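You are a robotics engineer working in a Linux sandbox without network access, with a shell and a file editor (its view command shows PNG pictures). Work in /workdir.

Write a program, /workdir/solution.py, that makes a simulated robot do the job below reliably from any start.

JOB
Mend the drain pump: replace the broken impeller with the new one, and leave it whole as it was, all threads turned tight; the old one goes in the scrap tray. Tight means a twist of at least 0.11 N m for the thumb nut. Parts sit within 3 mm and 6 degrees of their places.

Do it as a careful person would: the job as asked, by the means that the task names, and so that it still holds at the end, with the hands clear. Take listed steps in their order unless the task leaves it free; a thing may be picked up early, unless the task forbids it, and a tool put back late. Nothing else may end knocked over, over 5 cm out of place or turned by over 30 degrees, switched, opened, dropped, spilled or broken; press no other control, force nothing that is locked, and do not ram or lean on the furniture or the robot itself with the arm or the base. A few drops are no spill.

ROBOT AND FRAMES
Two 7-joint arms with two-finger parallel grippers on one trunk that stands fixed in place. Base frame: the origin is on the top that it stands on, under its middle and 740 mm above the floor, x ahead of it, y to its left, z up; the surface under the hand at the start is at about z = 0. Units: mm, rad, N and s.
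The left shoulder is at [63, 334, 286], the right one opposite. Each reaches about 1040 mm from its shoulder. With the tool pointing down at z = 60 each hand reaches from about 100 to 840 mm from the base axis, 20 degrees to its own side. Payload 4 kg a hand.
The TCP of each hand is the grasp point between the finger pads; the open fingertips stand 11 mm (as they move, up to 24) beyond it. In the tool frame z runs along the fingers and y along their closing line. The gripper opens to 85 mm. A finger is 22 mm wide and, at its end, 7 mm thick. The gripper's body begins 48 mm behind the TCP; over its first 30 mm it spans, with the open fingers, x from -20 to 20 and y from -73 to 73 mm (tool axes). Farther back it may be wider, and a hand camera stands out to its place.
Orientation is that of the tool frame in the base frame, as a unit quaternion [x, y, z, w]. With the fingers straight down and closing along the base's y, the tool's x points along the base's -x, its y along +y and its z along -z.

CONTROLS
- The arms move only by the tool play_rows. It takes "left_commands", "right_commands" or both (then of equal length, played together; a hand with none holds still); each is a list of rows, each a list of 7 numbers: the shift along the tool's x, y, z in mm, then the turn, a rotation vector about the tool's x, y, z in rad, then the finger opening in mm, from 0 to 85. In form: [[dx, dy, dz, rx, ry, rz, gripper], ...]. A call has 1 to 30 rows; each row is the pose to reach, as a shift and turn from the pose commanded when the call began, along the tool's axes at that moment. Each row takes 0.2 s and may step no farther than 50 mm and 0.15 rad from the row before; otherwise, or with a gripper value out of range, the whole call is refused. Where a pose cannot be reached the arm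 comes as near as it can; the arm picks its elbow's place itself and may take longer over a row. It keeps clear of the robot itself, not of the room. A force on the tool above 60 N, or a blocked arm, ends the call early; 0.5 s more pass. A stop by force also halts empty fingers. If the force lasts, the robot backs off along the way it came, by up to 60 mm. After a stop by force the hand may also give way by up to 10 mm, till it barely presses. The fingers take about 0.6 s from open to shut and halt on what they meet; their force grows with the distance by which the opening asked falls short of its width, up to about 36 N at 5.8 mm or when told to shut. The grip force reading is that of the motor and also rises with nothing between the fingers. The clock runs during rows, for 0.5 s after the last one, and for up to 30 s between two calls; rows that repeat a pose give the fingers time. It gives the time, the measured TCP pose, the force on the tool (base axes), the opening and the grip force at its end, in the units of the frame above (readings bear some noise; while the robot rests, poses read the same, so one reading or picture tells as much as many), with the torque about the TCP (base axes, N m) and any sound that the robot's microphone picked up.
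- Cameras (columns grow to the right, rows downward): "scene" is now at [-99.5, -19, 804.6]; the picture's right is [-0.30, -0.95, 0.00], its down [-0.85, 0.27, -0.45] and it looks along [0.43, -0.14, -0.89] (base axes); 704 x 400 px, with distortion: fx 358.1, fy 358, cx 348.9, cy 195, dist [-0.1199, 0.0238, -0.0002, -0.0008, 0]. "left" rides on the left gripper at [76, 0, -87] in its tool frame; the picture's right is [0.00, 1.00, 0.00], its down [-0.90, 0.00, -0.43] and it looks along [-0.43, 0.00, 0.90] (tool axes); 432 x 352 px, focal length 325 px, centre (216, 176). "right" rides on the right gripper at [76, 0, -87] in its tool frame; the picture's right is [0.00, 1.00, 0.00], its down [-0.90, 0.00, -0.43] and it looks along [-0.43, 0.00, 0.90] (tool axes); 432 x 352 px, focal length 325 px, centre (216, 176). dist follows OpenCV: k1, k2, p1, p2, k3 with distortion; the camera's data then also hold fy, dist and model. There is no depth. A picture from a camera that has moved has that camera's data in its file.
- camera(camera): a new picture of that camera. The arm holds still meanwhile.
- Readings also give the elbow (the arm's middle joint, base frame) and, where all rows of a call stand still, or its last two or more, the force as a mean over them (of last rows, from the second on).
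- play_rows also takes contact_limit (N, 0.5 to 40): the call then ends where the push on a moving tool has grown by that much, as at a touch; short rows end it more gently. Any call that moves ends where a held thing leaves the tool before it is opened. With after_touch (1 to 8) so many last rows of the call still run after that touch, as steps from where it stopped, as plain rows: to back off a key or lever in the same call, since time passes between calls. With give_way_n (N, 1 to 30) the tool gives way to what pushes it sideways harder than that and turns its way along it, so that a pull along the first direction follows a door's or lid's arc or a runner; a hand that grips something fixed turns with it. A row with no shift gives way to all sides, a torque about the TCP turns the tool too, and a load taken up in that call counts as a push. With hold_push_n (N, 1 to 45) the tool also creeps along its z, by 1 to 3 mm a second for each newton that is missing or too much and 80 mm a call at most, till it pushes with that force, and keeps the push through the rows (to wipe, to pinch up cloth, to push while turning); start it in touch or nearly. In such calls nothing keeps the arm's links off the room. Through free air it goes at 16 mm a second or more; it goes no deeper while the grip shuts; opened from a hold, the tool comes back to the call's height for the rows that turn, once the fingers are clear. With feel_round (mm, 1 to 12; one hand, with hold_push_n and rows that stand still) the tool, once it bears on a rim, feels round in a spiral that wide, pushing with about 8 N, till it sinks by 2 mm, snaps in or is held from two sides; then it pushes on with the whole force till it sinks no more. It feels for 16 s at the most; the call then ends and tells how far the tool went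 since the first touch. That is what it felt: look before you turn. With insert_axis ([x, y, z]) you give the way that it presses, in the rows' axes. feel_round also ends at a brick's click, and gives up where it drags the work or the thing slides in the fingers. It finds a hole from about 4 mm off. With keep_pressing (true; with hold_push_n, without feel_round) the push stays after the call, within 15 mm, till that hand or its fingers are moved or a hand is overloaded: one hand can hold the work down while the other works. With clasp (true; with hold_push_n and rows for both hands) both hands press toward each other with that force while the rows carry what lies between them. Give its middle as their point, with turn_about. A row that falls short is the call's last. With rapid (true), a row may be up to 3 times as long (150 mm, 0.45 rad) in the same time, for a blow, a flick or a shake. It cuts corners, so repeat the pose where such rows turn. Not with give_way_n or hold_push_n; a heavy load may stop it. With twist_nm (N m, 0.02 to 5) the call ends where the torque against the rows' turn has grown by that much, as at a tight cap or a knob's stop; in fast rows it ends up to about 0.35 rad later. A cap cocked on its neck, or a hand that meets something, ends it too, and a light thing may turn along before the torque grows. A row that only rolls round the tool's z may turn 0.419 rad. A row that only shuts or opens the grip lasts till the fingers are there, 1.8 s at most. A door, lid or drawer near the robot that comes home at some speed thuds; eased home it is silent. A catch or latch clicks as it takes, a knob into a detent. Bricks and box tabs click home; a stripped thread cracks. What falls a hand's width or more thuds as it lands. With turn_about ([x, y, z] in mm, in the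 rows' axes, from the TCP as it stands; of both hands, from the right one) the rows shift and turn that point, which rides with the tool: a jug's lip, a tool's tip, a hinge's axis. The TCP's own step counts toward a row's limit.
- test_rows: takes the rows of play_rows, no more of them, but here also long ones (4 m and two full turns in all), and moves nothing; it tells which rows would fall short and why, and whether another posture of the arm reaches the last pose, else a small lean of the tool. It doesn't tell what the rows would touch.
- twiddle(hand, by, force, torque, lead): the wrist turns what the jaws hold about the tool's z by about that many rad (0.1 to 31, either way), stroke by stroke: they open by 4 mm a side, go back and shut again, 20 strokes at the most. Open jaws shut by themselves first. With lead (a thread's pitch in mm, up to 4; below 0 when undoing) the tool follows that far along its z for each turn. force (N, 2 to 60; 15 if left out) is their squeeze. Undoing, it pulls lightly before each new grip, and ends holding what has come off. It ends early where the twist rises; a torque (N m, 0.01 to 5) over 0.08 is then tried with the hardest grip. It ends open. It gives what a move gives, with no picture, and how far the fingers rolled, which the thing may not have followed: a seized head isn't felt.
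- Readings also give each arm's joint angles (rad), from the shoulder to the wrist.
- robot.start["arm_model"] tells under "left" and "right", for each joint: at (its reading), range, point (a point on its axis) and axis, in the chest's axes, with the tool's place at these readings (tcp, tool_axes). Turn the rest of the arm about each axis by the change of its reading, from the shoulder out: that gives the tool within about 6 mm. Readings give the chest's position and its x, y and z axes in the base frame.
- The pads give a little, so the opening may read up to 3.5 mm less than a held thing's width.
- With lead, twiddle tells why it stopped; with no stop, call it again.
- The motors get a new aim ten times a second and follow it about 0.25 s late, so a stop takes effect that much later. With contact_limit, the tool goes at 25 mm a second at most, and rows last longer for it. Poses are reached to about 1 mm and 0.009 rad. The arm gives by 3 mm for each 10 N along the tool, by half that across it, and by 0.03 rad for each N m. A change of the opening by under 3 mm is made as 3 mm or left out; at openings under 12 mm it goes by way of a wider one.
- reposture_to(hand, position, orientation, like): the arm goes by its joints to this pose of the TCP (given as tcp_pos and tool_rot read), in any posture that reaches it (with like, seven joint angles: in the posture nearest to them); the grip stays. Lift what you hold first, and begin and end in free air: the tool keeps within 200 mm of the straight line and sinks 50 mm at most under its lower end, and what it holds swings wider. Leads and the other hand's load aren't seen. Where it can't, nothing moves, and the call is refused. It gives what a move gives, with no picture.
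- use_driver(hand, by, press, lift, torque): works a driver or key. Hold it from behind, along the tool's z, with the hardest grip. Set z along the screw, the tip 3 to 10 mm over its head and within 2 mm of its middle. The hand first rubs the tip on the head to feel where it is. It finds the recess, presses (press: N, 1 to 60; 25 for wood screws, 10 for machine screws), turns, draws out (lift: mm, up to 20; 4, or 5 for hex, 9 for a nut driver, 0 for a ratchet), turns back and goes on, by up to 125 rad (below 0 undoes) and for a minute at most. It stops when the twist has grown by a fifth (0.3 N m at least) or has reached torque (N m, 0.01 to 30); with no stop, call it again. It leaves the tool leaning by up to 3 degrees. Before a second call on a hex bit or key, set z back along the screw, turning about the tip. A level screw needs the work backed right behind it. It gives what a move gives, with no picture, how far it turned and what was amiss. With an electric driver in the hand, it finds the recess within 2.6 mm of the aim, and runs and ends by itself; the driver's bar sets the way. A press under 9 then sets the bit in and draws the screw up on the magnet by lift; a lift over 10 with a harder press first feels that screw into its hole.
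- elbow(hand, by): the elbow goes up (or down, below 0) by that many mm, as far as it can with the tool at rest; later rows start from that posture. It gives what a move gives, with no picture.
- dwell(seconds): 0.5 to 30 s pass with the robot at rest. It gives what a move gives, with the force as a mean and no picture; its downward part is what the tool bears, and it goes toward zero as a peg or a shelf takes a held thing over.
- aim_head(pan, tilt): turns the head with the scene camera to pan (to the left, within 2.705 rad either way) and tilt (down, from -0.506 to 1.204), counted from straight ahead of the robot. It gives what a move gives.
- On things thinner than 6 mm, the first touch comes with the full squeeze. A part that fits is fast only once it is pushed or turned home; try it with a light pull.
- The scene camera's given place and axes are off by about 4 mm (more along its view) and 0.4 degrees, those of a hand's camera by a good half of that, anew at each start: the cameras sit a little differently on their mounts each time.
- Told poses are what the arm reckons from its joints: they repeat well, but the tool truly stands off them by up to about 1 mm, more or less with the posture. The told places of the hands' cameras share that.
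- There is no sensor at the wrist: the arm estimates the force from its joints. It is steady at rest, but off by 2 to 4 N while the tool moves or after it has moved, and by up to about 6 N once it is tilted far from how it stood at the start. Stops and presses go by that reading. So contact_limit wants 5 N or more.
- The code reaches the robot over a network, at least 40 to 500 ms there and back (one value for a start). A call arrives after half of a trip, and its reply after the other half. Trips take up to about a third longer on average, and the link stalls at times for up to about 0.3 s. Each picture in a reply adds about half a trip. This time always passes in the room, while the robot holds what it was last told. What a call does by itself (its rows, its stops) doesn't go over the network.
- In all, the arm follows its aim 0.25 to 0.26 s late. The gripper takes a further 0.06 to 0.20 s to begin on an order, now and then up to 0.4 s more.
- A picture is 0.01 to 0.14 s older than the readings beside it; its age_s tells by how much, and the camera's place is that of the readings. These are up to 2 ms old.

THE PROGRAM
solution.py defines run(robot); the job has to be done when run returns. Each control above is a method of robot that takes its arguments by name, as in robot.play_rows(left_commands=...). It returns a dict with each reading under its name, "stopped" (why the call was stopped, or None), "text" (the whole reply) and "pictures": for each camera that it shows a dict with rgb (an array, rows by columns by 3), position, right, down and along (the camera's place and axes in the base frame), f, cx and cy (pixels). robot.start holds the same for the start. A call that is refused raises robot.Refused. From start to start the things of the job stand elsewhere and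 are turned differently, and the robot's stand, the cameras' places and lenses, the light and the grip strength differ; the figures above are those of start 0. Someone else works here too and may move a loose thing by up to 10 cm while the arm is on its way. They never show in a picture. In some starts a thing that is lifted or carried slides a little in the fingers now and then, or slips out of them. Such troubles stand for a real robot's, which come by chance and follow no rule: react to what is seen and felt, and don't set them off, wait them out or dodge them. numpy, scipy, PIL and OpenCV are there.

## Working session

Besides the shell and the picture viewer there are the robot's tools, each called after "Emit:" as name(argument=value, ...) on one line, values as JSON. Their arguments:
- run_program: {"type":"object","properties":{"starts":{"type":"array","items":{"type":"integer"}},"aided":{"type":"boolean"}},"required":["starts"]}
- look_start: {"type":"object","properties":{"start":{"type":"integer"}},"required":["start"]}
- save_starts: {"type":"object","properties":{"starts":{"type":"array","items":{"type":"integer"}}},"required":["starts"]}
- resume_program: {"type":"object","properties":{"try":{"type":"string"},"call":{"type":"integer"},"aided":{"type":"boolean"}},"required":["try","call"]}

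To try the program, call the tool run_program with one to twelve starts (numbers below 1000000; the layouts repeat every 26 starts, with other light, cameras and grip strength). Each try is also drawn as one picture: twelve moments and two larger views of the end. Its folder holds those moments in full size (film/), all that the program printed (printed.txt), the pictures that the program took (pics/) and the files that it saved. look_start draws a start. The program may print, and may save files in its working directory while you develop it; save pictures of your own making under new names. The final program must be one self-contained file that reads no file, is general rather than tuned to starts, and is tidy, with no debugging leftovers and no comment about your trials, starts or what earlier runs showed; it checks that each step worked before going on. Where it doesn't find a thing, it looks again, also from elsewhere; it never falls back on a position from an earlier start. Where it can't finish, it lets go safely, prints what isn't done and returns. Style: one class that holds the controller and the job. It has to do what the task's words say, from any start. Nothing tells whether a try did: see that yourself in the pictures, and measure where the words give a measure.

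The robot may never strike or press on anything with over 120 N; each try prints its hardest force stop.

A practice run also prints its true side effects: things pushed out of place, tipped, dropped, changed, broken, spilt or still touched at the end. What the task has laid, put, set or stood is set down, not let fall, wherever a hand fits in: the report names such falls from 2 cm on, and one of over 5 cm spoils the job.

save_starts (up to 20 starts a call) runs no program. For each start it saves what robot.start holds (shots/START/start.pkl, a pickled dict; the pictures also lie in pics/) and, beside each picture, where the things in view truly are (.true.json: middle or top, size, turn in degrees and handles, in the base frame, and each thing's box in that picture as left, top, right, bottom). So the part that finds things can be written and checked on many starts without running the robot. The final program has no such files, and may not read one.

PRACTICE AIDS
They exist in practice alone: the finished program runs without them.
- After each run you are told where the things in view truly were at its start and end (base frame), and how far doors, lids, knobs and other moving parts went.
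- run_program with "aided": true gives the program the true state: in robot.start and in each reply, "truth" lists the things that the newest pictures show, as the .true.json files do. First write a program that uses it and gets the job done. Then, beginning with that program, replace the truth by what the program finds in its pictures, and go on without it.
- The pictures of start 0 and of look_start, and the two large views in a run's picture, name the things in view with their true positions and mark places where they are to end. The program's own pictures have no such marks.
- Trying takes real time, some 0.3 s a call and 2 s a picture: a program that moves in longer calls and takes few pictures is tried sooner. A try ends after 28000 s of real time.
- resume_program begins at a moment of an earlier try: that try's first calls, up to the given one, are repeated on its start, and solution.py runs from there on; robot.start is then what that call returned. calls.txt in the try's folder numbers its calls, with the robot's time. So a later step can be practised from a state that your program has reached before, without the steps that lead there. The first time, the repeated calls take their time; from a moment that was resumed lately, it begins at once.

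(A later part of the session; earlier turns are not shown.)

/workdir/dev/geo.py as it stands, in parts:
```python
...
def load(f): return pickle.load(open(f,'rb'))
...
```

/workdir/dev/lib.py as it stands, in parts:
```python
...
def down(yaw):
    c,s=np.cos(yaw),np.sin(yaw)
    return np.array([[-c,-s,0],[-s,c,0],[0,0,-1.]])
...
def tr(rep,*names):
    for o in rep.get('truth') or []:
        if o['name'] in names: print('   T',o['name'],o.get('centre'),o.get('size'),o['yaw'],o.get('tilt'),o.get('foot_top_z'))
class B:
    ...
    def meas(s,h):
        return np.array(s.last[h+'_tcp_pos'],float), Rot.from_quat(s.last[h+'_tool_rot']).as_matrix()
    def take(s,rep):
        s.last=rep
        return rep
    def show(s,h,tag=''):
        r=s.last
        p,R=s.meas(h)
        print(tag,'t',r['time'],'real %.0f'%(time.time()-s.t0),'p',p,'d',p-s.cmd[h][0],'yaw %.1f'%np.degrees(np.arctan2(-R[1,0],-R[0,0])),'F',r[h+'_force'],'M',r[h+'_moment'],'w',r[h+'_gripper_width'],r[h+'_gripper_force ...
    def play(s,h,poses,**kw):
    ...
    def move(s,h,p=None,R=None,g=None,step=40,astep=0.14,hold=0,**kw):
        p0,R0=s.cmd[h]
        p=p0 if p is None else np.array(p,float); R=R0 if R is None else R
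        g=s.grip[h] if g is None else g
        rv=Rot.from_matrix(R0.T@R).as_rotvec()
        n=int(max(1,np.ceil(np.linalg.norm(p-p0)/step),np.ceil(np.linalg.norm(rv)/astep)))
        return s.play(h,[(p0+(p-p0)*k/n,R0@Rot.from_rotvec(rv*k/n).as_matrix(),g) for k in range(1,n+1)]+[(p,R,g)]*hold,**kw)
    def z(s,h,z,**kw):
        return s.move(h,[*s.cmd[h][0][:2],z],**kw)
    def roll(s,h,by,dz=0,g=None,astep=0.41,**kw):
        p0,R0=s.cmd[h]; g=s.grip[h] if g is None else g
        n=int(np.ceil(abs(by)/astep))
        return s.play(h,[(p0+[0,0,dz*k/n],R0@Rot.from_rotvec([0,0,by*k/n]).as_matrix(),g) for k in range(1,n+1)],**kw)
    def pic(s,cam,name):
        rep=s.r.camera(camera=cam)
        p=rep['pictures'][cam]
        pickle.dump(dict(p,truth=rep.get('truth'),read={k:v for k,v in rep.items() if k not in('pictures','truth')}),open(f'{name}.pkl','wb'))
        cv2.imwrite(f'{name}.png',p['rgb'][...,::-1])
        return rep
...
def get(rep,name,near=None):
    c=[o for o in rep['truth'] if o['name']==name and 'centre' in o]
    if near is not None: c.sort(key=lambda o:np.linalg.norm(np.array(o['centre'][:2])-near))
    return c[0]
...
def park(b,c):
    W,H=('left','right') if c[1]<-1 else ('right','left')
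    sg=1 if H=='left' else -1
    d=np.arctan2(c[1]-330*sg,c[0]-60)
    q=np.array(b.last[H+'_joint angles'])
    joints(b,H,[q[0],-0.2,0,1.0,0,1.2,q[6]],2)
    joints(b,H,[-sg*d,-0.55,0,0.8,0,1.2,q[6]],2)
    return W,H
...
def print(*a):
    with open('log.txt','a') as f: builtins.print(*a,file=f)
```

```bash
cd /workdir; ls runs/009_start7 runs/009_start7/*; cat runs/009_start7/log.txt | cut -c1-400
```

```text
runs/009_start7/before0.pkl
runs/009_start7/before0.png
runs/009_start7/before1.pkl
runs/009_start7/before1.png
runs/009_start7/calls.txt
runs/009_start7/fail.pkl
runs/009_start7/fail.png
runs/009_start7/film.png
runs/009_start7/held0.pkl
runs/009_start7/held0.png
runs/009_start7/held0b.pkl
runs/009_start7/held0b.png
runs/009_start7/laid0.pkl
runs/009_start7/laid0.png
runs/009_start7/log.txt
runs/009_start7/mid0_2.pkl
runs/009_start7/mid0_2.png
runs/009_start7/mid0_5.pkl
runs/009_start7/mid0_5.png
runs/009_start7/printed.txt
runs/009_start7/solution.py

runs/009_start7:
before0.pkl
before0.png
before1.pkl
before1.png
calls.txt
fail.pkl
fail.png
film
film.png
held0.pkl
held0.png
held0b.pkl
held0b.png
laid0.pkl
laid0.png
log.txt
mid0_2.pkl
mid0_2.png
mid0_5.pkl
mid0_5.png
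pics
printed.txt
solution.py

runs/009_start7/film:
00_0s.png
01_12s.png
02_27s.png
03_38s.png
04_49s.png
05_60s.png
06_71s.png
07_83s.png
08_94s.png
09_104s.png
10_133s.png
11_147s.png

runs/009_start7/pics:
000_left.json
000_left.png
000_right.json
000_right.png
000_scene.json
000_scene.png
010_right.json
010_right.png
033_right.json
033_right.png
052_right.json
052_right.png
066_right.json
066_right.png
071_right.json
071_right.png
075_right.json
075_right.png
079_right.json
079_right.png
082_right.json
082_right.png
over t 14.3 real 24 p [160.5  -0.2 190.4] d [ 0.5 -0.2  0.4] yaw -107.1 F [0.3, 0.2, 0.4] M [-0.08, 0.17, 0.2] w 85.2 0.0 q7 0.065  []
   T pump motor [160.0, 0.0, 55.0] [150.0, 122.0, 109.0] -90.0 0 [0.0, 109.0]
at nut t 18.8 real 31 p [210.3  -0.1 124.1] d [ 0.3 -0.1  0.1] yaw -106.8 F [-0.3, 0.1, -0.1] M [-0.11, -0.11, 0.22] w 31.2 0.0 q7 0.251  []
stroke 0 t 26.7 real 61 p [212.1  -0.8 124.7] d [ 2.1  -0.8  -0.05] yaw 27.8 F [1.8, -3.9, -1.2] M [0.04, 0.12, -0.1] w 21.2 30.6 q7 1.405  []
stroke 1 t 37.6 real 111 p [212.5  -1.  126.2] d [ 2.5 -1.   0.7] yaw 27.3 F [4.7, -3.2, 1.2] M [0.04, 0.06, 0.2] w 20.4 30.4 q7 1.398  []
stroke 2 t 48.7 real 154 p [212.2  -0.1 127.1] d [ 2.2  -0.1   0.86] yaw 27.5 F [2.5, -1.3, -1.7] M [0.08, 0.07, 0.09] w 20.4 30.9 q7 1.45  []
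stroke 3 t 59.9 real 196 p [212.1  -1.5 127.1] d [ 2.1  -1.5   0.11] yaw 27.4 F [3.3, -4.6, -0.7] M [0.2, 0.0, 0.01] w 20.4 31.0 q7 1.398  []
stroke 4 t 71.3 real 225 p [213.5   0.1 127.8] d [3.5  0.1  0.06] yaw 27.8 F [1.5, -0.9, -1.6] M [-0.1, -0.26, 0.11] w 20.4 30.9 q7 1.463  []
stroke 5 t 82.6 real 260 p [212.   -1.4 128.7] d [ 2.   -1.4   0.21] yaw 27.5 F [4.8, -1.6, -1.3] M [0.08, 0.16, 0.17] w 20.4 31.2 q7 1.396  []
stroke 6 t 93.8 real 285 p [211.9   0.4 129.8] d [1.9  0.4  0.56] yaw 27.8 F [2.9, -2.5, -1.1] M [0.23, -0.01, 0.05] w 20.4 31.1 q7 1.449  []
stroke 7 t 104.5 real 308 p [211.5  -0.8 130.1] d [ 1.5  -0.8   0.12] yaw 27.4 F [2.9, -1.6, -1.6] M [-0.08, -0.17, 0.03] w 20.4 30.8 q7 1.391  []
twiddle t 125.7 real 362 p [212.8  -0.7 135.4] d [0. 0. 0.] yaw 117.7 F [-0.5, 0.7, 0.3] M [-0.1, -0.04, 0.06] w 20.4 30.4 q7 2.902 it has come off its thread and is still held ['fingers rolled: -4.712', 'strokes: 3']
lifted t 127.0 real 365 p [212.4  -1.3 147.4] d [-0.4 -0.6  0. ] yaw 117.7 F [1.0, 0.8, 1.1] M [-0.07, 0.12, -0.05] w 20.4 30.9 q7 2.916  []
   T thumb nut [213.0, -1.0, 145.0] [21.0, 21.0, 16.0] 132.0 0 [137.0, 153.0]
   T thumb nut [141.0, 44.0, 104.0] [21.0, 21.0, 16.0] -90.0 0 [96.0, 112.0]
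   T thumb nut [141.0, -46.0, 104.0] [21.0, 21.0, 16.0] -90.0 0 [96.0, 112.0]
held0 t 128.0 real 367 p [213.3  -1.  165. ] d [ 0.5 -0.3  0. ] yaw 117.7 F [-0.4, -0.9, 0.4] M [0.14, -0.04, 0.04] w 20.4 30.5 q7 2.939  []
   T thumb nut [143.0, -68.0, 115.0] [21.0, 21.0, 16.0] 136.0 2 [107.0, 124.0]
   T thumb nut [141.0, 44.0, 104.0] [21.0, 21.0, 16.0] -90.0 0 [96.0, 112.0]
   T thumb nut [141.0, -46.0, 104.0] [21.0, 21.0, 16.0] -90.0 0 [96.0, 112.0]
held0b t 133.0 real 378 p [141.9 -68.3 135.3] d [0. 0. 0.] yaw 121.4 F [1.6, -1.7, 3.7] M [0.25, 0.17, 0.16] w 20.4 31.4 q7 2.496 stopped in row 3 (right hand): the force on the tool passed its limit at 75 N (the readings are from after the stop); the commanded pose is now the measured one ['stops so far: 1, the hardest at 75 N']
down t 134.6 real 384 p [141.9 -68.2 135.4] d [0. 0. 0.] yaw 121.4 F [1.0, -1.4, 2.5] M [0.2, 0.13, 0.08] w 20.4 31.0 q7 2.498 stopped in row 2 (right hand): the force on the tool changed by as much as was asked; the commanded pose now lies on the row's line, as far along as the tool got ['stops so far: 1, the hardest at 75 N']
   T pump motor [162.0, -1.0, 55.0] [150.0, 122.0, 109.0] -90.0 0 [0.0, 109.0]
at nut t 145.0 real 402 p [148.  -47.1 147.8] d [  7.  -91.1  23.8] yaw 161.6 F [0.8, 0.5, -0.8] M [-0.07, 0.23, 0.06] w 30.8 0.0 q7 3.058  ['stops so far: 1, the hardest at 75 N']
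   T new impeller [22.0, 151.0, 11.0] [41.0, 41.0, 21.0] -27.0 0 [0.0, 21.0]
   T pump chamber [162.0, -1.0, 76.0] [110.0, 120.0, 28.0] -90.0 0 [62.0, 90.0]
   T inlet cover [177.0, -1.0, 108.0] [110.0, 90.0, 36.0] -90.0 0 [90.0, 126.0]
   T thumb nut [-195.0, -339.0, -729.0] [21.0, 21.0, 16.0] 106.0 90 [-744.0, -715.0]
   T thumb nut [141.0, 44.0, 104.0] [21.0, 21.0, 16.0] -90.0 0 [96.0, 112.0]
   T thumb nut [141.0, -46.0, 104.0] [21.0, 21.0, 16.0] -89.0 0 [96.0, 112.0]
   T pump motor [162.0, -1.0, 55.0] [150.0, 122.0, 109.0] -90.0 0 [0.0, 109.0]
STOP at nut
```

```bash
cd /workdir; cat dev/geo.py; cat dev/kin.py | head -60; python3 - <<'E'
import json,glob
for s in range(26):
    T={}
    for f in glob.glob(f'shots/{s}/pics/*.true.json'):
        d=json.load(open(f))
        L=d if isinstance(d,list) else d.get('things',d)
        for o in L:
            T.setdefault(o['name'],o)
    g=lambda n:(tuple(int(v) for v in T[n].get('centre',T[n].get('top',[0,0]))[:2]),T[n]['yaw']) if n in T else None
    print(s,'pump',g('pump motor') or g('pump chamber'),'imp',g('new impeller'),'tray',g('scrap tray'),'leaf',g('leaflet'))
E
```

```text
import numpy as np, cv2, pickle
np.set_printoptions(suppress=True,precision=2,linewidth=200)
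def load(f): return pickle.load(open(f,'rb'))
def proj(p,X):
    d=np.asarray(X,float)-p['position']; z=d@p['along']
    return np.stack([p['f']*(d@p['right'])/z+p['cx'],p['f']*(d@p['down'])/z+p['cy']],-1)
def back(p,u,v,z):
    r=np.array(p['along'])+np.array(p['right'])*(u-p['cx'])/p['f']+np.array(p['down'])*(v-p['cy'])/p['f']
    return np.array(p['position'])+r*(z-p['position'][2])/r[2]
def zoom(p,X,half,k):
    u,v=np.round(proj(p,X)).astype(int)
    im=cv2.copyMakeBorder(p['rgb'][...,::-1],300,300,300,300,0)[v+300-half:v+300+half,u+300-half:u+300+half]
    return cv2.resize(im,None,fx=k,fy=k,interpolation=cv2.INTER_CUBIC),(u-half,v-half)
import numpy as np, pickle, json
from scipy.spatial.transform import Rotation as Rot
def fk(m,q,chest):
    R=np.eye(3); t=np.zeros(3); pts=[]; axs=[]
    for i in range(7):
        p=np.array(m['point'][i]); a=np.array(m['axis'][i]); a=a/np.linalg.norm(a)
        pts.append(R@p+t+chest); axs.append(R@a)
        Q=Rot.from_rotvec(a*(q[i]-m['at'][i])).as_matrix()
        t=R@(p-Q@p)+t; R=R@Q
    return np.array(pts),np.array(axs),R@np.array(m['tcp'])+t+chest,R@np.array(m['tool_axes']).T
if __name__=='__main__':
    for s in (0,1,13):
        d=pickle.load(open(f'shots/{s}/start.pkl','rb'))
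        for h in('left','right'):
            m=d['arm_model'][h]
            P,A,t,R=fk(m,np.zeros(7),np.array(d['chest position']))
            print(h);print(np.round(np.c_[P,A],2));print(np.round(t,1),np.round(R,3))
            break
    np.set_printoptions(suppress=True)
    for s in range(26):
        d=pickle.load(open(f'shots/{s}/start.pkl','rb'))
        print(s,d['left_joint angles'],d['right_joint angles'],d['left_tool_rot'],d['right_tool_rot'],d['pictures']['scene']['position'],round(d['pictures']['scene']['f']),d['pictures']['left']['f'],d['pictures']['right']['f'])
0 pump ((160, -200), -90.0) imp ((271, -99), -113.0) tray ((183, 92), -98.0) leaf ((461, -259), -94.0)
1 pump ((184, 240), -135.0) imp ((52, 138), 135.0) tray ((303, 440), -161.0) leaf ((376, 100), -144.0)
2 pump ((184, -240), -45.0) imp ((336, -411), -131.0) tray ((68, -115), -79.0) leaf ((398, -12), -44.0)
3 pump ((160, -100), -90.0) imp ((6, -242), 15.0) tray ((5, 134), -67.0) leaf ((415, -221), -102.0)
4 pump ((184, 240), -135.0) imp ((81, 70), -22.0) tray ((342, 353), -139.0) leaf ((327, 82), -137.0)
5 pump ((184, -241), -45.0) imp ((343, -366), -105.0) tray ((6, -154), -11.0) leaf ((380, -75), -31.0)
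6 pump ((184, -241), -45.0) imp ((237, -364), 176.0) tray ((58, -126), 138.0) leaf ((433, -79), -47.0)
7 pump ((160, 0), -90.0) imp ((22, 151), -27.0) tray ((124, 174), -84.0) leaf ((502, 67), -90.0)
8 pump ((160, 200), -90.0) imp ((144, 55), 129.0) tray ((206, 479), -112.0) leaf ((464, 173), -73.0)
9 pump ((160, -200), -90.0) imp ((163, -325), 68.0) tray ((181, 13), -63.0) leaf ((363, -311), -89.0)
10 pump ((184, 240), -135.0) imp ((-4, 156), -130.0) tray ((199, 509), -136.0) leaf ((439, 32), -143.0)
11 pump ((113, 170), -135.0) imp ((-1, 209), 62.0) tray ((298, 389), -107.0) leaf ((369, 75), -147.0)
12 pump ((160, -200), -90.0) imp ((-1, -495), -75.0) tray ((133, 17), -126.0) leaf ((352, -227), -85.0)
13 pump ((90, -150), 90.0) imp ((104, 168), -165.0) tray ((239, -333), 122.0) leaf None
14 pump ((184, 240), -135.0) imp ((90, 85), 114.0) tray ((270, 520), -166.0) leaf ((443, 89), -143.0)
15 pump ((160, -100), -90.0) imp ((195, -296), -162.0) tray ((20, 153), -126.0) leaf ((350, -215), -86.0)
16 pump ((160, -100), -90.0) imp ((42, -148), -130.0) tray ((105, 185), -69.0) leaf ((381, -217), -80.0)
17 pump ((184, 240), -135.0) imp ((92, 148), -80.0) tray ((175, 451), -116.0) leaf ((428, 171), -146.0)
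18 pump ((184, 240), -135.0) imp ((33, 238), 147.0) tray ((240, 509), -100.0) leaf ((456, 148), -123.0)
19 pump ((184, -241), -45.0) imp ((337, -527), -123.0) tray ((59, -122), -65.0) leaf ((300, 56), -33.0)
20 pump ((90, 150), 90.0) imp ((243, 328), 114.0) tray ((172, -115), 120.0) leaf None
21 pump ((184, 240), -135.0) imp ((210, 92), -178.0) tray ((341, 450), -151.0) leaf ((430, 72), -137.0)
22 pump ((184, 240), -135.0) imp ((48, 145), -180.0) tray ((313, 385), -135.0) leaf ((459, 123), -136.0)
23 pump ((184, -241), -45.0) imp ((333, -306), 97.0) tray ((37, -143), -9.0) leaf ((275, 37), -33.0)
24 pump ((184, 240), -135.0) imp ((97, 150), 132.0) tray ((348, 440), -134.0) leaf ((412, 79), -130.0)
25 pump ((184, 240), -135.0) imp ((-1, 109), 132.0) tray ((273, 374), -113.0) leaf ((322, 70), -144.0)
```

```bash
cd /workdir; cat > dev/e8.py <<'E'
ALL=('thumb nut','pump motor','inlet cover','pump chamber','broken impeller','new impeller')
class Stop(Exception): pass
def run(robot):
    try: job(robot)
    except Stop as e: print('STOP',e)
def job(robot):
    b=B(robot); c=np.array(get(robot.start,'pump chamber')['centre'][:2])
    imp=np.array(get(robot.start,'new impeller')['centre'][:2]); tray=np.array(get(robot.start,'scrap tray')['centre'][:2])
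    h,H=park(b,c); Y=-107; base=np.array([60,-330.])
    def ok(tag,tol=4.5,stop=False):
        b.show(h,tag)
        if (b.last['stopped'] and not stop) or np.linalg.norm(b.meas(h)[0]-b.cmd[h][0])>tol:
            tr(b.pic(h,'fail'),*ALL); b.move(h,g=min(85,b.last[h+'_gripper_width']+12)); raise Stop(tag)
    def go(p=None,yaw=None,g=None):
        p0,R0=b.cmd[h]; p=p0 if p is None else np.array(p,float); g=b.grip[h] if g is None else g
        y0=np.arctan2(-R0[1,0],-R0[0,0]); a0=np.arctan2(*(p0[:2]-base)[::-1]); a1=np.arctan2(*(p[:2]-base)[::-1])
        ref=a0+np.pi+b.last[h+'_joint angles'][6]; y0+=2*np.pi*np.round((ref-y0)/2/np.pi)
        y1=y0 if yaw is None else a1+(np.radians(yaw)-a1)%(2*np.pi)
        n=int(max(1,np.ceil(np.linalg.norm(p-p0)/40),np.ceil(abs(y1-y0)/0.14)))
        b.play(h,[(p0+(p-p0)*k/n,down(y0+(y1-y0)*k/n),g) for k in range(1,n+1)]); 
        if b.last['stopped'] or np.linalg.norm(b.meas(h)[0]-p)>4.5: ok('go')
    def pump(tag):
        rep=b.pic(h,tag); m=get(rep,'pump motor'); tr(rep,'pump motor')
        return np.array(m['centre'][:2]),m['yaw']+90,rep
    def held(tag,name):
        rep=b.pic(h,tag); tr(rep,name); b.show(h,tag)
        if b.last[h+'_gripper_width']<5: raise Stop('lost '+tag)
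        o=get(rep,name,b.meas(h)[0][:2]); return np.array(o['centre'][:2])-b.meas(h)[0][:2],o
    b.z(h,330); go([*c,330],-60); go([*c,190],Y); ok('over')
    spots=[(300,-40),(300,20),(300,80)]; local=[(50,0),(-21,45),(-21,-45)]
    def stud(i,tag):
        c,a,rep=pump(tag); a=np.radians(a)
        return c+np.array([[np.cos(a),-np.sin(a)],[np.sin(a),np.cos(a)]])@local[i]
    for i in range(3):
        n=stud(i,f'before{i}')
        go([*n,165],Y,g=31); b.z(h,124,step=10,contact_limit=10); ok('at nut')
        span=4.7; b.roll(h,span/2)
        for k in range(8):
            b.move(h,g=0); b.roll(h,-span,dz=span/2/np.pi); ok(f'stroke {k}')
            if k==7: break
            b.move(h,g=28); b.roll(h,span)
        b.move(h,g=28); b.roll(h,span/2)
        b.take(robot.twiddle(hand=h,by=-8.0,force=30,lead=-1.0)); b.cmd[h]=b.meas(h); b.grip[h]=0; b.show(h,'twiddle')
        if 'come off' not in str(b.last['stopped']): raise Stop('not off')
        b.z(h,b.cmd[h][0][2]+12,step=4,contact_limit=7); ok('lifted')
        b.z(h,170); held(f'held{i}','thumb nut')
        go(yaw=Y); go([*spots[i],170],Y-20); b.z(h,42); held(f'held{i}b','thumb nut'); b.z(h,20,step=3,contact_limit=5); ok('down',stop=True)
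        b.move(h,g=36); b.z(h,80); b.pic(h,f'laid{i}'); b.z(h,190); go([*c,190],Y,g=85)
    for i,y in enumerate((-70,70,0)):
        go(yaw=Y+y); c,a,_=pump(f'nonuts{i}')
    go([*c,170],a+180,g=44); b.z(h,130,step=10); ok('at cover'); b.pic(h,'cover_pre'); b.move(h,g=0); ok('cover grip'); b.pic(h,'cover_grip')
    b.z(h,155,step=4,contact_limit=8); ok('cover lift'); held('cover_held','inlet cover')
    b.z(h,175); go([290,-150,175],180); b.z(h,55); held('cover_held2','inlet cover'); b.z(h,30,step=3,contact_limit=5); ok('cover down',stop=True)
    zc=b.cmd[h][0][2]
    b.move(h,g=60); b.z(h,110); tr(b.pic(h,'cover_laid'),'inlet cover'); b.z(h,190)
    for i,y in enumerate((-70,0,70)):
        go([*c,170],Y+y,g=85); c,a,_=pump(f'nocover{i}')
    go([*c,150],a+180,g=66); b.z(h,100,step=5,contact_limit=8); ok('at chamber'); b.pic(h,'ch_pre'); b.move(h,g=0); ok('chamber grip'); b.pic(h,'ch_grip')
    b.z(h,152,step=4,contact_limit=8); ok('chamber lift'); held('ch_held','pump chamber')
    b.z(h,175); go([370,-280,175],180); b.z(h,55); held('ch_held2','pump chamber'); b.z(h,25,step=3,contact_limit=5); ok('chamber down',stop=True)
    zk=b.cmd[h][0][2]
    b.move(h,g=80); b.z(h,110); tr(b.pic(h,'ch_laid'),'pump chamber'); b.z(h,190)
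    for i,y in enumerate((-70,70,0)):
        go([*c,150],Y+y,g=85); c,a,rep=pump(f'open{i}')
    tr(rep,*ALL)
    go([*c,130],a+180,g=30); b.pic(h,'open3'); b.z(h,102.5,step=4,contact_limit=8); ok('at hub'); b.move(h,g=0); ok('hub grip'); held('old_grip','broken impeller')
    for k in range(5):
        b.z(h,105.5+3*k,hold=2); b.show(h,'pull'); rep=b.pic(h,f'pull{k}'); tr(rep,'broken impeller','pump motor')
        if get(rep,'pump motor')['foot_top_z'][0]>2: b.z(h,102.5); b.move(h,g=30); raise Stop('pump lifts')
    b.z(h,170); held('old_held','broken impeller')
    go([*tray,170],-90); b.z(h,70); held('old_held2','broken impeller'); b.z(h,30,step=3,contact_limit=5); ok('old down',stop=True)
    b.move(h,g=30); b.z(h,110); tr(b.pic(h,'old_laid'),'broken impeller'); b.z(h,190)
    for i,y in enumerate((-70,70,0)):
        go([*c,150],Y+y,g=85); c,a,rep=pump(f'bare{i}')
    b.z(h,170); go([*imp,170],-170); b.z(h,90); rep=b.pic(h,'new_pre'); imp=get(rep,'new impeller')['centre'][:2]
    go([*imp,90],g=30); b.z(h,38.5,step=6,contact_limit=8); ok('at new'); b.move(h,g=0); b.z(h,170); held('new_held','new impeller')
    def insert(name,tag,target,yaw,z0,z1):
        go([*target,170],yaw); b.z(h,z0); off,o=held(tag+'_over',name); go([*(target-off),z0]); held(tag+'_over2',name)
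        b.z(h,z1-3,step=3,contact_limit=6); b.show(h,tag+' touch'); held(tag+'_touch',name)
        if b.meas(h)[0][2]>z1+2:
            b.move(h,hold=2,hold_push_n=8,feel_round=4); b.show(h,tag+' feel'); held(tag+'_feel',name)
            b.z(h,z1-3,step=3,contact_limit=8); b.show(h,tag+' touch'); held(tag+'_touch2',name)
    insert('new impeller','new',c,a+180,128,102.5)
    b.move(h,hold=6,hold_push_n=20); b.show(h,'new pressed'); held('new_pressed','new impeller')
    b.move(h,g=30); b.z(h,150); c,a,rep=pump('new_on'); tr(rep,'new impeller'); b.z(h,190)
    go([370,-280,190],180,g=66); b.z(h,zk+1); b.move(h,g=0); b.z(h,175)
    insert('pump chamber','ch',c,a+180,153,100)
    b.move(h,g=70); b.z(h,170); c,a,rep=pump('ch_on'); tr(rep,'pump chamber'); b.z(h,190)
    go([290,-150,190],180,g=44); b.z(h,zc+1); b.move(h,g=0); b.z(h,175)
    insert('inlet cover','cv',c,a+180,155,130)
    b.move(h,g=60); b.z(h,190); c,a,rep=pump('cv_on'); tr(rep,'inlet cover')
    for i in range(3):
        go([*c,190],Y,g=60); n=stud(i,f'stud{i}')
        go([*spots[i],190],Y-20,g=36); b.z(h,29); b.move(h,g=0); b.z(h,170)
        insert('thumb nut',f'nut{i}',n,Y,143,130)
        for k in range(4 if i==0 else 1):
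            b.take(robot.twiddle(hand=h,by=6.0 if i else 14.0,force=20,lead=1.0,torque=0.16)); b.cmd[h]=b.meas(h); b.grip[h]=b.last[h+'_gripper_width']; b.show(h,'twiddle on')
            tr(b.pic(h,f'tw{i}_{k}'),'thumb nut','pump motor')
            if b.last['stopped']: break
        if i:
            b.move(h,g=28); go(yaw=Y); b.roll(h,-2.35)
            for k in range(9):
                b.move(h,g=19); b.roll(h,4.7,dz=-0.75,twist_nm=0.25); b.show(h,f'on {k}')
                if b.last['stopped']: break
                b.move(h,g=28); b.roll(h,-4.7)
            b.move(h,g=28); go(yaw=Y); tr(b.pic(h,f'tw{i}_s'),'thumb nut','pump motor')
            b.take(robot.twiddle(hand=h,by=8.0,force=20,lead=1.0,torque=0.16)); b.cmd[h]=b.meas(h); b.grip[h]=b.last[h+'_gripper_width']; b.show(h,'twiddle tight')
        b.move(h,g=34); b.z(h,190); tr(b.pic(h,f'done{i}'),'thumb nut','pump motor')
E
cat dev/lib.py dev/e8.py > solution.py; python3 -c "import solution"
```

```text
(no output)
```

Emit:
run_program(starts=[7,33,59,85], aided=true)

```text
start 7: the program ran to its end; ended at 493 s after 219 calls; force stops 0; side effects: none; picture: runs/010_start7/film.png
truly, at the start (base frame, mm): new impeller middle [22.0, 151.0, 11.0], turned -27.0 degrees; pump chamber middle [160.0, 0.0, 76.0], turned -90.0 degrees; inlet cover middle [174.0, 0.0, 108.0], turned -90.0 degrees; thumb nut middle [210.0, 0.0, 104.0], turned -90.0 degrees; thumb nut middle [139.0, 45.0, 104.0], turned -90.0 degrees; thumb nut middle [139.0, -45.0, 104.0], turned -90.0 degrees; scrap tray top [124.0, 174.0, 4.0], turned -84.0 degrees; leaflet middle [502.0, 67.0, 133.0], turned -90.0 degrees; pump motor middle [160.0, 0.0, 55.0], turned -90.0 degrees; scrap tray middle [124.0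, 174.0, 13.0], turned -84.0 degrees
truly, at the end (base frame, mm): new impeller middle [22.0, 151.0, 11.0], turned -27.0 degrees; pump chamber middle [370.0, -280.0, 14.0], turned -89.0 degrees; inlet cover middle [304.0, -151.0, 18.0], turned -90.0 degrees; thumb nut middle [299.0, 81.0, 8.0], turned -114.0 degrees; broken impeller middle [166.0, -4.0, 74.0], turned -89.0 degrees; scrap tray top [124.0, 174.0, 4.0], turned -84.0 degrees; pump motor middle [166.0, -4.0, 55.0], turned -89.0 degrees; scrap tray middle [124.0, 174.0, 13.0], turned -84.0 degrees; leaflet middle [502.0, 67.0, 133.0], turned -90.0 degrees

start 33: the program ran to its end; ended at 471 s after 219 calls; force stops 0; side effects: none; picture: runs/010_start33/film.png
truly, at the start (base frame, mm): new impeller middle [22.0, 151.0, 11.0], turned -27.0 degrees; pump chamber middle [160.0, 0.0, 76.0], turned -90.0 degrees; inlet cover middle [174.0, 0.0, 108.0], turned -90.0 degrees; thumb nut middle [210.0, 0.0, 104.0], turned -90.0 degrees; thumb nut middle [139.0, 45.0, 104.0], turned -90.0 degrees; thumb nut middle [139.0, -45.0, 104.0], turned -90.0 degrees; scrap tray top [124.0, 174.0, 4.0], turned -84.0 degrees; leaflet middle [502.0, 66.0, 133.0], turned -90.0 degrees; pump motor middle [160.0, 0.0, 55.0], turned -90.0 degrees; scrap tray middle [124.0, 174.0, 13.0], turned -84.0 degrees
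truly, at the end (base frame, mm): new impeller middle [22.0, 151.0, 11.0], turned -27.0 degrees; pump chamber middle [369.0, -280.0, 14.0], turned -91.0 degrees; inlet cover middle [305.0, -150.0, 18.0], turned -90.0 degrees; thumb nut middle [299.0, 79.0, 8.0], turned -125.0 degrees; broken impeller middle [165.0, -2.0, 74.0], turned -90.0 degrees; scrap tray top [124.0, 174.0, 4.0], turned -84.0 degrees; pump motor middle [165.0, -2.0, 55.0], turned -91.0 degrees; scrap tray middle [124.0, 174.0, 13.0], turned -84.0 degrees; leaflet middle [502.0, 66.0, 133.0], turned -90.0 degrees

start 59: the program crashed; ended at 0 s after 0 calls; force stops 0; side effects: none; picture: runs/010_start59/film.png
truly, at the start (base frame, mm): new impeller middle [22.0, 151.0, 11.0], turned -27.0 degrees; pump chamber middle [160.0, 0.0, 76.0], turned -90.0 degrees; inlet cover middle [174.0, 0.0, 108.0], turned -90.0 degrees; thumb nut middle [210.0, 0.0, 104.0], turned -90.0 degrees; thumb nut middle [139.0, 45.0, 104.0], turned -90.0 degrees; thumb nut middle [139.0, -45.0, 104.0], turned -90.0 degrees; scrap tray top [124.0, 174.0, 4.0], turned -84.0 degrees; leaflet middle [502.0, 66.0, 133.0], turned -90.0 degrees; pump motor middle [160.0, 0.0, 55.0], turned -90.0 degrees
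truly, at the end (base frame, mm): new impeller middle [22.0, 151.0, 11.0], turned -27.0 degrees; pump chamber middle [160.0, 0.0, 76.0], turned -90.0 degrees; inlet cover middle [174.0, 0.0, 108.0], turned -90.0 degrees; thumb nut middle [210.0, 0.0, 104.0], turned -90.0 degrees; thumb nut middle [139.0, 45.0, 104.0], turned -90.0 degrees; thumb nut middle [139.0, -45.0, 104.0], turned -90.0 degrees; scrap tray top [124.0, 174.0, 4.0], turned -84.0 degrees; leaflet middle [502.0, 66.0, 133.0], turned -90.0 degrees; pump motor middle [160.0, 0.0, 55.0], turned -90.0 degrees
Traceback (most recent call last):
  File "solution.py", line 106, in run
    try: job(robot)
         ~~~^^^^^^^
  File "solution.py", line 110, in job
    imp=np.array(get(robot.start,'new impeller')['centre'][:2]); tray=np.array(get(robot.start,'scrap tray')['centre'][:2])
                                                                               ~~~^^^^^^^^^^^^^^^^^^^^^^^^^^
  File "solution.py", line 68, in get
    return c[0]
           ~^^^
IndexError: list index out of range

start 85: the program crashed; ended at 0 s after 0 calls; force stops 0; side effects: none; picture: runs/010_start85/film.png
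truly, at the start (base frame, mm): new impeller middle [22.0, 151.0, 11.0], turned -27.0 degrees; pump chamber middle [160.0, 0.0, 76.0], turned -90.0 degrees; inlet cover middle [174.0, 0.0, 108.0], turned -90.0 degrees; thumb nut middle [210.0, 0.0, 104.0], turned -90.0 degrees; thumb nut middle [139.0, 45.0, 104.0], turned -90.0 degrees; thumb nut middle [139.0, -45.0, 104.0], turned -90.0 degrees; scrap tray top [124.0, 174.0, 4.0], turned -84.0 degrees; leaflet middle [502.0, 66.0, 133.0], turned -90.0 degrees; pump motor middle [160.0, 0.0, 55.0], turned -90.0 degrees
truly, at the end (base frame, mm): new impeller middle [22.0, 151.0, 11.0], turned -27.0 degrees; pump chamber middle [160.0, 0.0, 76.0], turned -90.0 degrees; inlet cover middle [174.0, 0.0, 108.0], turned -90.0 degrees; thumb nut middle [210.0, 0.0, 104.0], turned -90.0 degrees; thumb nut middle [139.0, 45.0, 104.0], turned -90.0 degrees; thumb nut middle [139.0, -45.0, 104.0], turned -90.0 degrees; scrap tray top [124.0, 174.0, 4.0], turned -84.0 degrees; leaflet middle [502.0, 66.0, 133.0], turned -90.0 degrees; pump motor middle [160.0, 0.0, 55.0], turned -90.0 degrees
Traceback (most recent call last):
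  File "solution.py", line 106, in run
    try: job(robot)
         ~~~^^^^^^^
  File "solution.py", line 110, in job
    imp=np.array(get(robot.start,'new impeller')['centre'][:2]); tray=np.array(get(robot.start,'scrap tray')['centre'][:2])
                                                                               ~~~^^^^^^^^^^^^^^^^^^^^^^^^^^
  File "solution.py", line 68, in get
    return c[0]
           ~^^^
IndexError: list index out of range
```

```bash
cd /workdir; grep -v "^stroke" runs/010_start7/log.txt | cut -c1-260 | tail -75; grep -v "^stroke" runs/010_start33/log.txt | cut -c1-260 | tail -14
```

```text
   T thumb nut [141.0, -46.0, 104.0] [21.0, 21.0, 16.0] -90.0 0 [96.0, 112.0]
held0b t 133.4 real 342 p [299.5 -39.   42.2] d [-0.5  1.   0.2] yaw -126.8 F [1.2, -0.4, -0.8] M [0.06, 0.19, -0.07] w 21.2 30.2 q7 -0.367  []
down t 136.1 real 346 p [300.2 -38.8  28.3] d [0. 0. 0.] yaw -126.9 F [0.4, -0.4, 0.4] M [0.0, 0.11, 0.08] w 21.2 31.0 q7 -0.382 stopped in row 7 (right hand): the force on the tool changed by as much as was asked; the commanded pose now lies on the row's line
   T pump motor [163.0, -1.0, 55.0] [150.0, 122.0, 109.0] -90.0 0 [0.0, 109.0]
at nut t 147.5 real 363 p [141.9  42.5 123.1] d [-0.1 -1.5 -0.9] yaw -107.0 F [-0.5, -0.3, 1.4] M [-0.12, 0.04, 0.19] w 30.8 0.1 q7 -0.452  []
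twiddle t 248.4 real 598 p [142.1  44.8 134.9] d [0. 0. 0.] yaw 122.9 F [-0.6, -1.5, 0.1] M [0.2, -0.05, 0.08] w 20.8 30.8 q7 3.004 it has come off its thread and is still held ['fingers rolled: -4.014', 'strokes: 2']
lifted t 249.8 real 601 p [142.7  44.  147.7] d [ 0.6 -0.8  0.8] yaw 122.9 F [-0.2, 0.4, -0.2] M [-0.12, 0.01, -0.07] w 20.8 30.4 q7 2.983  []
   T thumb nut [300.0, -39.0, 8.0] [21.0, 21.0, 16.0] -126.0 0 [0.0, 16.0]
   T thumb nut [143.0, 44.0, 151.0] [21.0, 21.0, 16.0] 132.0 1 [143.0, 160.0]
   T thumb nut [144.0, -47.0, 104.0] [21.0, 21.0, 16.0] -90.0 0 [96.0, 112.0]
held1 t 250.8 real 604 p [142.3  44.6 170.9] d [ 0.2 -0.2  0.9] yaw 122.9 F [-0.6, -0.2, 0.3] M [-0.15, 0.01, -0.01] w 20.8 30.7 q7 2.974  []
   T thumb nut [300.0, -39.0, 8.0] [21.0, 21.0, 16.0] -126.0 0 [0.0, 16.0]
   T thumb nut [301.0, 21.0, 22.0] [21.0, 21.0, 16.0] -117.0 0 [14.0, 30.0]
   T thumb nut [144.0, -47.0, 104.0] [21.0, 21.0, 16.0] -90.0 0 [96.0, 112.0]
held1b t 260.9 real 629 p [299.7  20.3  41.1] d [-0.3  0.3 -0.9] yaw -126.8 F [-0.1, -1.7, 0.0] M [0.13, 0.1, 0.23] w 20.8 30.6 q7 -0.319  []
down t 263.6 real 633 p [300.   20.5  27.1] d [0. 0. 0.] yaw -126.8 F [-1.1, -0.6, 0.7] M [0.0, 0.05, 0.21] w 20.8 30.8 q7 -0.328 stopped in row 8 (right hand): the force on the tool changed by as much as was asked; the commanded pose now lies on the row's lin
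   T pump motor [165.0, -2.0, 55.0] [150.0, 122.0, 109.0] -90.0 0 [0.0, 109.0]
at nut t 275.4 real 648 p [144.7 -46.7 124.3] d [0.7 0.3 0.3] yaw -107.1 F [0.3, -0.9, 2.2] M [0.09, 0.04, 0.11] w 30.8 0.1 q7 -0.265  []
twiddle t 379.2 real 997 p [146.  -47.7 136.5] d [0. 0. 0.] yaw 143.0 F [-0.5, -3.3, -0.3] M [0.43, 0.16, -0.05] w 20.8 30.5 q7 3.065 it has come off its thread and is still held ['fingers rolled: -4.363', 'strokes: 2']
lifted t 380.6 real 999 p [145.2 -48.4 148.2] d [-0.8 -0.7 -0.3] yaw 143.0 F [0.0, 0.3, 0.3] M [-0.23, -0.06, -0.04] w 20.8 30.8 q7 3.058  []
   T thumb nut [300.0, -39.0, 8.0] [21.0, 21.0, 16.0] -126.0 0 [0.0, 16.0]
   T thumb nut [301.0, 21.0, 8.0] [21.0, 21.0, 16.0] -117.0 0 [0.0, 16.0]
   T thumb nut [145.0, -47.0, 150.0] [21.0, 21.0, 16.0] 156.0 0 [142.0, 158.0]
held2 t 382.3 real 1004 p [145.  -47.5 169.9] d [-1.   0.2 -0.1] yaw 143.0 F [0.0, -0.8, -0.5] M [0.18, -0.06, -0.01] w 20.8 31.5 q7 3.056  []
   T thumb nut [300.0, -39.0, 8.0] [21.0, 21.0, 16.0] -126.0 0 [0.0, 16.0]
   T thumb nut [301.0, 21.0, 8.0] [21.0, 21.0, 16.0] -117.0 0 [0.0, 16.0]
   T thumb nut [299.0, 80.0, 22.0] [21.0, 21.0, 16.0] -114.0 1 [14.0, 30.0]
held2b t 394.4 real 1029 p [299.2  80.6  41.9] d [-0.8  0.6 -0.1] yaw -127.1 F [0.5, -0.8, 1.2] M [0.12, 0.04, 0.15] w 20.8 30.9 q7 -0.586  []
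down t 397.1 real 1033 p [299.1  81.   27.7] d [0. 0. 0.] yaw -127.1 F [0.7, -1.7, 0.5] M [0.33, -0.04, 0.1] w 20.8 30.7 q7 -0.599 stopped in row 8 (right hand): the force on the tool changed by as much as was asked; the commanded pose now lies on the row's li
   T pump motor [166.0, -3.0, 55.0] [150.0, 122.0, 109.0] -89.0 0 [0.0, 109.0]
   T pump motor [166.0, -3.0, 55.0] [150.0, 122.0, 109.0] -89.0 0 [0.0, 109.0]
   T pump motor [166.0, -3.0, 55.0] [150.0, 122.0, 109.0] -89.0 0 [0.0, 109.0]
at cover t 418.0 real 1055 p [166.7  -3.2 130.4] d [ 0.7 -0.2  0.4] yaw -178.7 F [0.0, -1.4, 0.3] M [0.11, -0.13, 0.14] w 44.4 0.1 q7 -1.501  []
cover grip t 419.8 real 1058 p [166.5  -2.9 130.8] d [0.5 0.1 0.8] yaw -178.7 F [0.8, 0.8, -0.3] M [0.16, 0.01, 0.04] w 30.0 30.8 q7 -1.511  []
cover lift t 422.4 real 1067 p [166.8  -3.1 155.5] d [ 0.8 -0.1  0.5] yaw -178.7 F [1.7, -0.8, -0.6] M [0.1, 0.12, 0.02] w 30.0 31.0 q7 -1.47  []
   T inlet cover [181.0, -3.0, 133.0] [110.0, 90.0, 36.0] -89.0 0 [115.0, 151.0]
cover_held t 422.4 real 1067 p [166.8  -3.1 155.5] d [ 0.8 -0.1  0.5] yaw -178.7 F [1.7, -0.8, -0.6] M [0.1, 0.12, 0.02] w 30.0 31.0 q7 -1.47  []
   T inlet cover [304.0, -151.0, 33.0] [110.0, 90.0, 36.0] -90.0 0 [15.0, 52.0]
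cover_held2 t 426.9 real 1074 p [ 290.1 -150.5   55.5] d [ 0.1 -0.5  0.5] yaw 179.9 F [-0.1, 0.0, 0.2] M [-0.05, -0.04, 0.05] w 30.0 30.7 q7 -0.983  []
cover down t 429.5 real 1078 p [ 290.4 -150.4   40.2] d [0. 0. 0.] yaw 179.9 F [0.5, -0.5, 2.1] M [0.06, -0.07, 0.29] w 30.0 30.8 q7 -1.002 stopped in row 7 (right hand): the force on the tool changed by as much as was asked; the commanded pose now lies on the
   T inlet cover [304.0, -151.0, 18.0] [110.0, 90.0, 36.0] -90.0 0 [0.0, 36.0]
   T pump motor [166.0, -3.0, 55.0] [150.0, 122.0, 109.0] -89.0 0 [0.0, 109.0]
   T pump motor [166.0, -3.0, 55.0] [150.0, 122.0, 109.0] -89.0 0 [0.0, 109.0]
   T pump motor [166.0, -3.0, 55.0] [150.0, 122.0, 109.0] -89.0 0 [0.0, 109.0]
at chamber t 450.4 real 1098 p [166.3  -4.4 101.5] d [ 0.3 -1.4  1.5] yaw -178.9 F [1.2, -1.2, 0.0] M [0.18, 0.19, 0.24] w 66.0 0.0 q7 -1.524  []
chamber grip t 452.6 real 1102 p [166.   -3.3 102.3] d [ 0.  -0.3  2.3] yaw -178.9 F [1.5, 1.1, 1.5] M [0.31, 0.28, 0.19] w 54.0 31.1 q7 -1.525  []
chamber lift t 456.4 real 1111 p [166.4  -4.1 153.5] d [ 0.4 -1.1  1.5] yaw -178.7 F [0.5, 1.4, 0.0] M [-0.24, -0.07, 0.15] w 54.0 30.1 q7 -1.443  []
   T pump chamber [166.0, -5.0, 127.0] [110.0, 120.0, 28.0] -89.0 0 [113.0, 142.0]
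ch_held t 456.4 real 1112 p [166.4  -4.1 153.5] d [ 0.4 -1.1  1.5] yaw -178.7 F [0.5, 1.4, 0.0] M [-0.24, -0.07, 0.15] w 54.0 30.1 q7 -1.443  []
   T pump chamber [370.0, -280.0, 29.0] [110.0, 120.0, 28.0] -89.0 0 [14.0, 43.0]
ch_held2 t 461.7 real 1121 p [ 370.6 -279.7   54.6] d [ 0.6  0.3 -0.4] yaw -179.5 F [1.4, 0.3, -0.5] M [-0.03, 0.06, 0.11] w 54.0 30.6 q7 -0.267  []
chamber down t 464.2 real 1124 p [ 370.6 -279.7   40.2] d [0. 0. 0.] yaw -179.5 F [-1.6, -0.6, 1.1] M [-0.03, -0.06, 0.26] w 54.0 30.5 q7 -0.271 stopped in row 6 (right hand): the force on the tool changed by as much as was asked; the commanded pose now lies o
   T pump chamber [370.0, -280.0, 14.0] [110.0, 120.0, 28.0] -89.0 0 [0.0, 28.0]
   T pump motor [166.0, -4.0, 55.0] [150.0, 122.0, 109.0] -89.0 0 [0.0, 109.0]
   T pump motor [166.0, -4.0, 55.0] [150.0, 122.0, 109.0] -89.0 0 [0.0, 109.0]
   T pump motor [166.0, -4.0, 55.0] [150.0, 122.0, 109.0] -89.0 0 [0.0, 109.0]
   T new impeller [22.0, 151.0, 11.0] [41.0, 41.0, 21.0] -27.0 0 [0.0, 21.0]
   T pump chamber [370.0, -280.0, 14.0] [110.0, 120.0, 28.0] -89.0 0 [0.0, 28.0]
   T inlet cover [304.0, -151.0, 18.0] [110.0, 90.0, 36.0] -90.0 0 [0.0, 36.0]
   T thumb nut [300.0, -39.0, 8.0] [21.0, 21.0, 16.0] -126.0 0 [0.0, 16.0]
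   T thumb nut [301.0, 21.0, 8.0] [21.0, 21.0, 16.0] -117.0 0 [0.0, 16.0]
   T thumb nut [299.0, 81.0, 8.0] [21.0, 21.0, 16.0] -114.0 0 [0.0, 16.0]
   T broken impeller [166.0, -4.0, 74.0] [41.0, 41.0, 21.0] -89.0 0 [64.0, 85.0]
   T pump motor [166.0, -4.0, 55.0] [150.0, 122.0, 109.0] -89.0 0 [0.0, 109.0]
at hub t 485.6 real 1154 p [167.6  -3.4 102.1] d [ 1.6  0.6 -0.4] yaw -179.2 F [-0.7, -0.5, -0.1] M [0.13, -0.23, 0.25] w 30.4 0.1 q7 -1.499  []
hub grip t 487.0 real 1157 p [167.7  -3.2 102.5] d [1.7 0.8 0. ] yaw -179.2 F [-0.6, 0.0, 0.0] M [0.15, -0.23, 0.21] w 14.0 30.8 q7 -1.499  []
   T broken impeller [166.0, -4.0, 74.0] [41.0, 41.0, 21.0] -89.0 0 [63.0, 85.0]
old_grip t 487.0 real 1159 p [167.7  -3.2 102.5] d [1.7 0.8 0. ] yaw -179.2 F [-0.6, 0.0, 0.0] M [0.15, -0.23, 0.21] w 14.0 30.8 q7 -1.499  []
pull t 488.8 real 1163 p [167.6  -3.5 103. ] d [ 1.6  0.5 -2.5] yaw -179.2 F [-0.4, -0.1, -8.4] M [0.08, -0.16, 0.09] w 14.0 30.7 q7 -1.499  []
   T broken impeller [166.0, -4.0, 75.0] [41.0, 41.0, 21.0] -89.0 0 [64.0, 85.0]
   T pump motor [166.0, -4.0, 55.0] [150.0, 122.0, 109.0] -89.0 0 [0.0, 110.0]
pull t 490.7 real 1168 p [167.7  -3.5 106.3] d [ 1.7  0.5 -2.2] yaw -179.2 F [0.0, -0.7, -8.1] M [-0.18, -0.05, 0.06] w 14.0 31.1 q7 -1.496  []
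   T broken impeller [166.0, -4.0, 78.0] [41.0, 41.0, 21.0] -89.0 0 [67.0, 88.0]
   T pump motor [166.0, -4.0, 58.0] [150.0, 122.0, 109.0] -89.0 0 [3.0, 113.0]
STOP pump lifts
   T thumb nut [299.0, 79.0, 8.0] [21.0, 21.0, 16.0] -125.0 0 [0.0, 16.0]
   T broken impeller [164.0, -1.0, 74.0] [41.0, 41.0, 21.0] -90.0 0 [64.0, 85.0]
   T pump motor [164.0, -1.0, 55.0] [150.0, 122.0, 109.0] -90.0 0 [0.0, 109.0]
at hub t 463.9 real 1104 p [163.6  -1.6 102.5] d [-0.4 -0.6  0. ] yaw -179.9 F [0.0, 1.3, 0.7] M [-0.15, -0.13, 0.02] w 30.0 0.0 q7 -1.501  []
hub grip t 465.2 real 1106 p [163.9  -0.7 103.1] d [-0.1  0.3  0.6] yaw -179.9 F [-0.5, 3.4, 1.1] M [-0.07, -0.1, -0.06] w 14.0 28.3 q7 -1.501  []
   T broken impeller [164.0, -1.0, 74.0] [41.0, 41.0, 21.0] -90.0 1 [63.0, 85.0]
old_grip t 465.2 real 1107 p [163.9  -0.7 103.1] d [-0.1  0.3  0.6] yaw -179.9 F [-0.5, 3.4, 1.1] M [-0.07, -0.1, -0.06] w 14.0 28.3 q7 -1.501  []
pull t 466.9 real 1109 p [163.8  -2.1 103.5] d [-0.2 -1.1 -2. ] yaw -179.9 F [0.0, 1.2, -8.3] M [-0.06, -0.16, -0.01] w 14.0 28.7 q7 -1.499  []
   T broken impeller [164.0, -2.0, 74.0] [41.0, 41.0, 21.0] -90.0 1 [64.0, 85.0]
   T pump motor [164.0, -2.0, 55.0] [150.0, 122.0, 109.0] -91.0 0 [0.0, 110.0]
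pull t 468.4 real 1112 p [163.9  -1.7 106.1] d [-0.1 -0.7 -2.4] yaw -179.9 F [0.1, 0.5, -8.3] M [-0.08, -0.17, 0.07] w 14.0 28.9 q7 -1.496  []
   T broken impeller [164.0, -2.0, 77.0] [41.0, 41.0, 21.0] -90.0 1 [66.0, 88.0]
   T pump motor [164.0, -2.0, 58.0] [150.0, 122.0, 109.0] -91.0 0 [3.0, 112.0]
STOP pump lifts
```

```bash
cd /workdir; ls runs/010_start7/*.png | tr '\n' ' '; ls runs/003_start0/*.png | tr '\n' ' '; python3 - <<'E'
import cv2,numpy as np
n=['open0','open1','open2','open3','old_grip','pull1']
ims=[cv2.imread(f'runs/010_start7/{k}.png') for k in n]
cv2.imwrite('dev/m0.png',np.vstack([np.hstack(ims[:3]),np.hstack(ims[3:])]))
E
```

```text
runs/010_start7/before0.png runs/010_start7/before1.png runs/010_start7/before2.png runs/010_start7/ch_grip.png runs/010_start7/ch_held.png runs/010_start7/ch_held2.png runs/010_start7/ch_laid.png runs/010_start7/ch_pre.png runs/010_start7/cover_grip.png runs/010_start7/cover_held.png runs/010_start7/cover_held2.png runs/010_start7/cover_laid.png runs/010_start7/cover_pre.png runs/010_start7/film.png runs/010_start7/held0.png runs/010_start7/held0b.png runs/010_start7/held1.png runs/010_start7/held1b.png runs/010_start7/held2.png runs/010_start7/held2b.png runs/010_start7/laid0.png runs/010_start7/laid1.png runs/010_start7/laid2.png runs/010_start7/nocover0.png runs/010_start7/nocover1.png runs/010_start7/nocover2.png runs/010_start7/nonuts0.png runs/010_start7/nonuts1.png runs/010_start7/nonuts2.png runs/010_start7/old_grip.png runs/010_start7/open0.png runs/010_start7/open1.png runs/010_start7/open2.png runs/010_start7/open3.png runs/010_start7/pull0.png runs/010_start7/pull1.png runs/003_start0/film.png runs/003_start0/imp0.png runs/003_start0/leaf0.png runs/003_start0/leaf1.png runs/003_start0/leaf2.png runs/003_start0/leaf3.png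 runs/003_start0/leaf4.png runs/003_start0/leaf5.png runs/003_start0/leaf6.png runs/003_start0/pump0.png runs/003_start0/pump1.png runs/003_start0/pump2.png 
```

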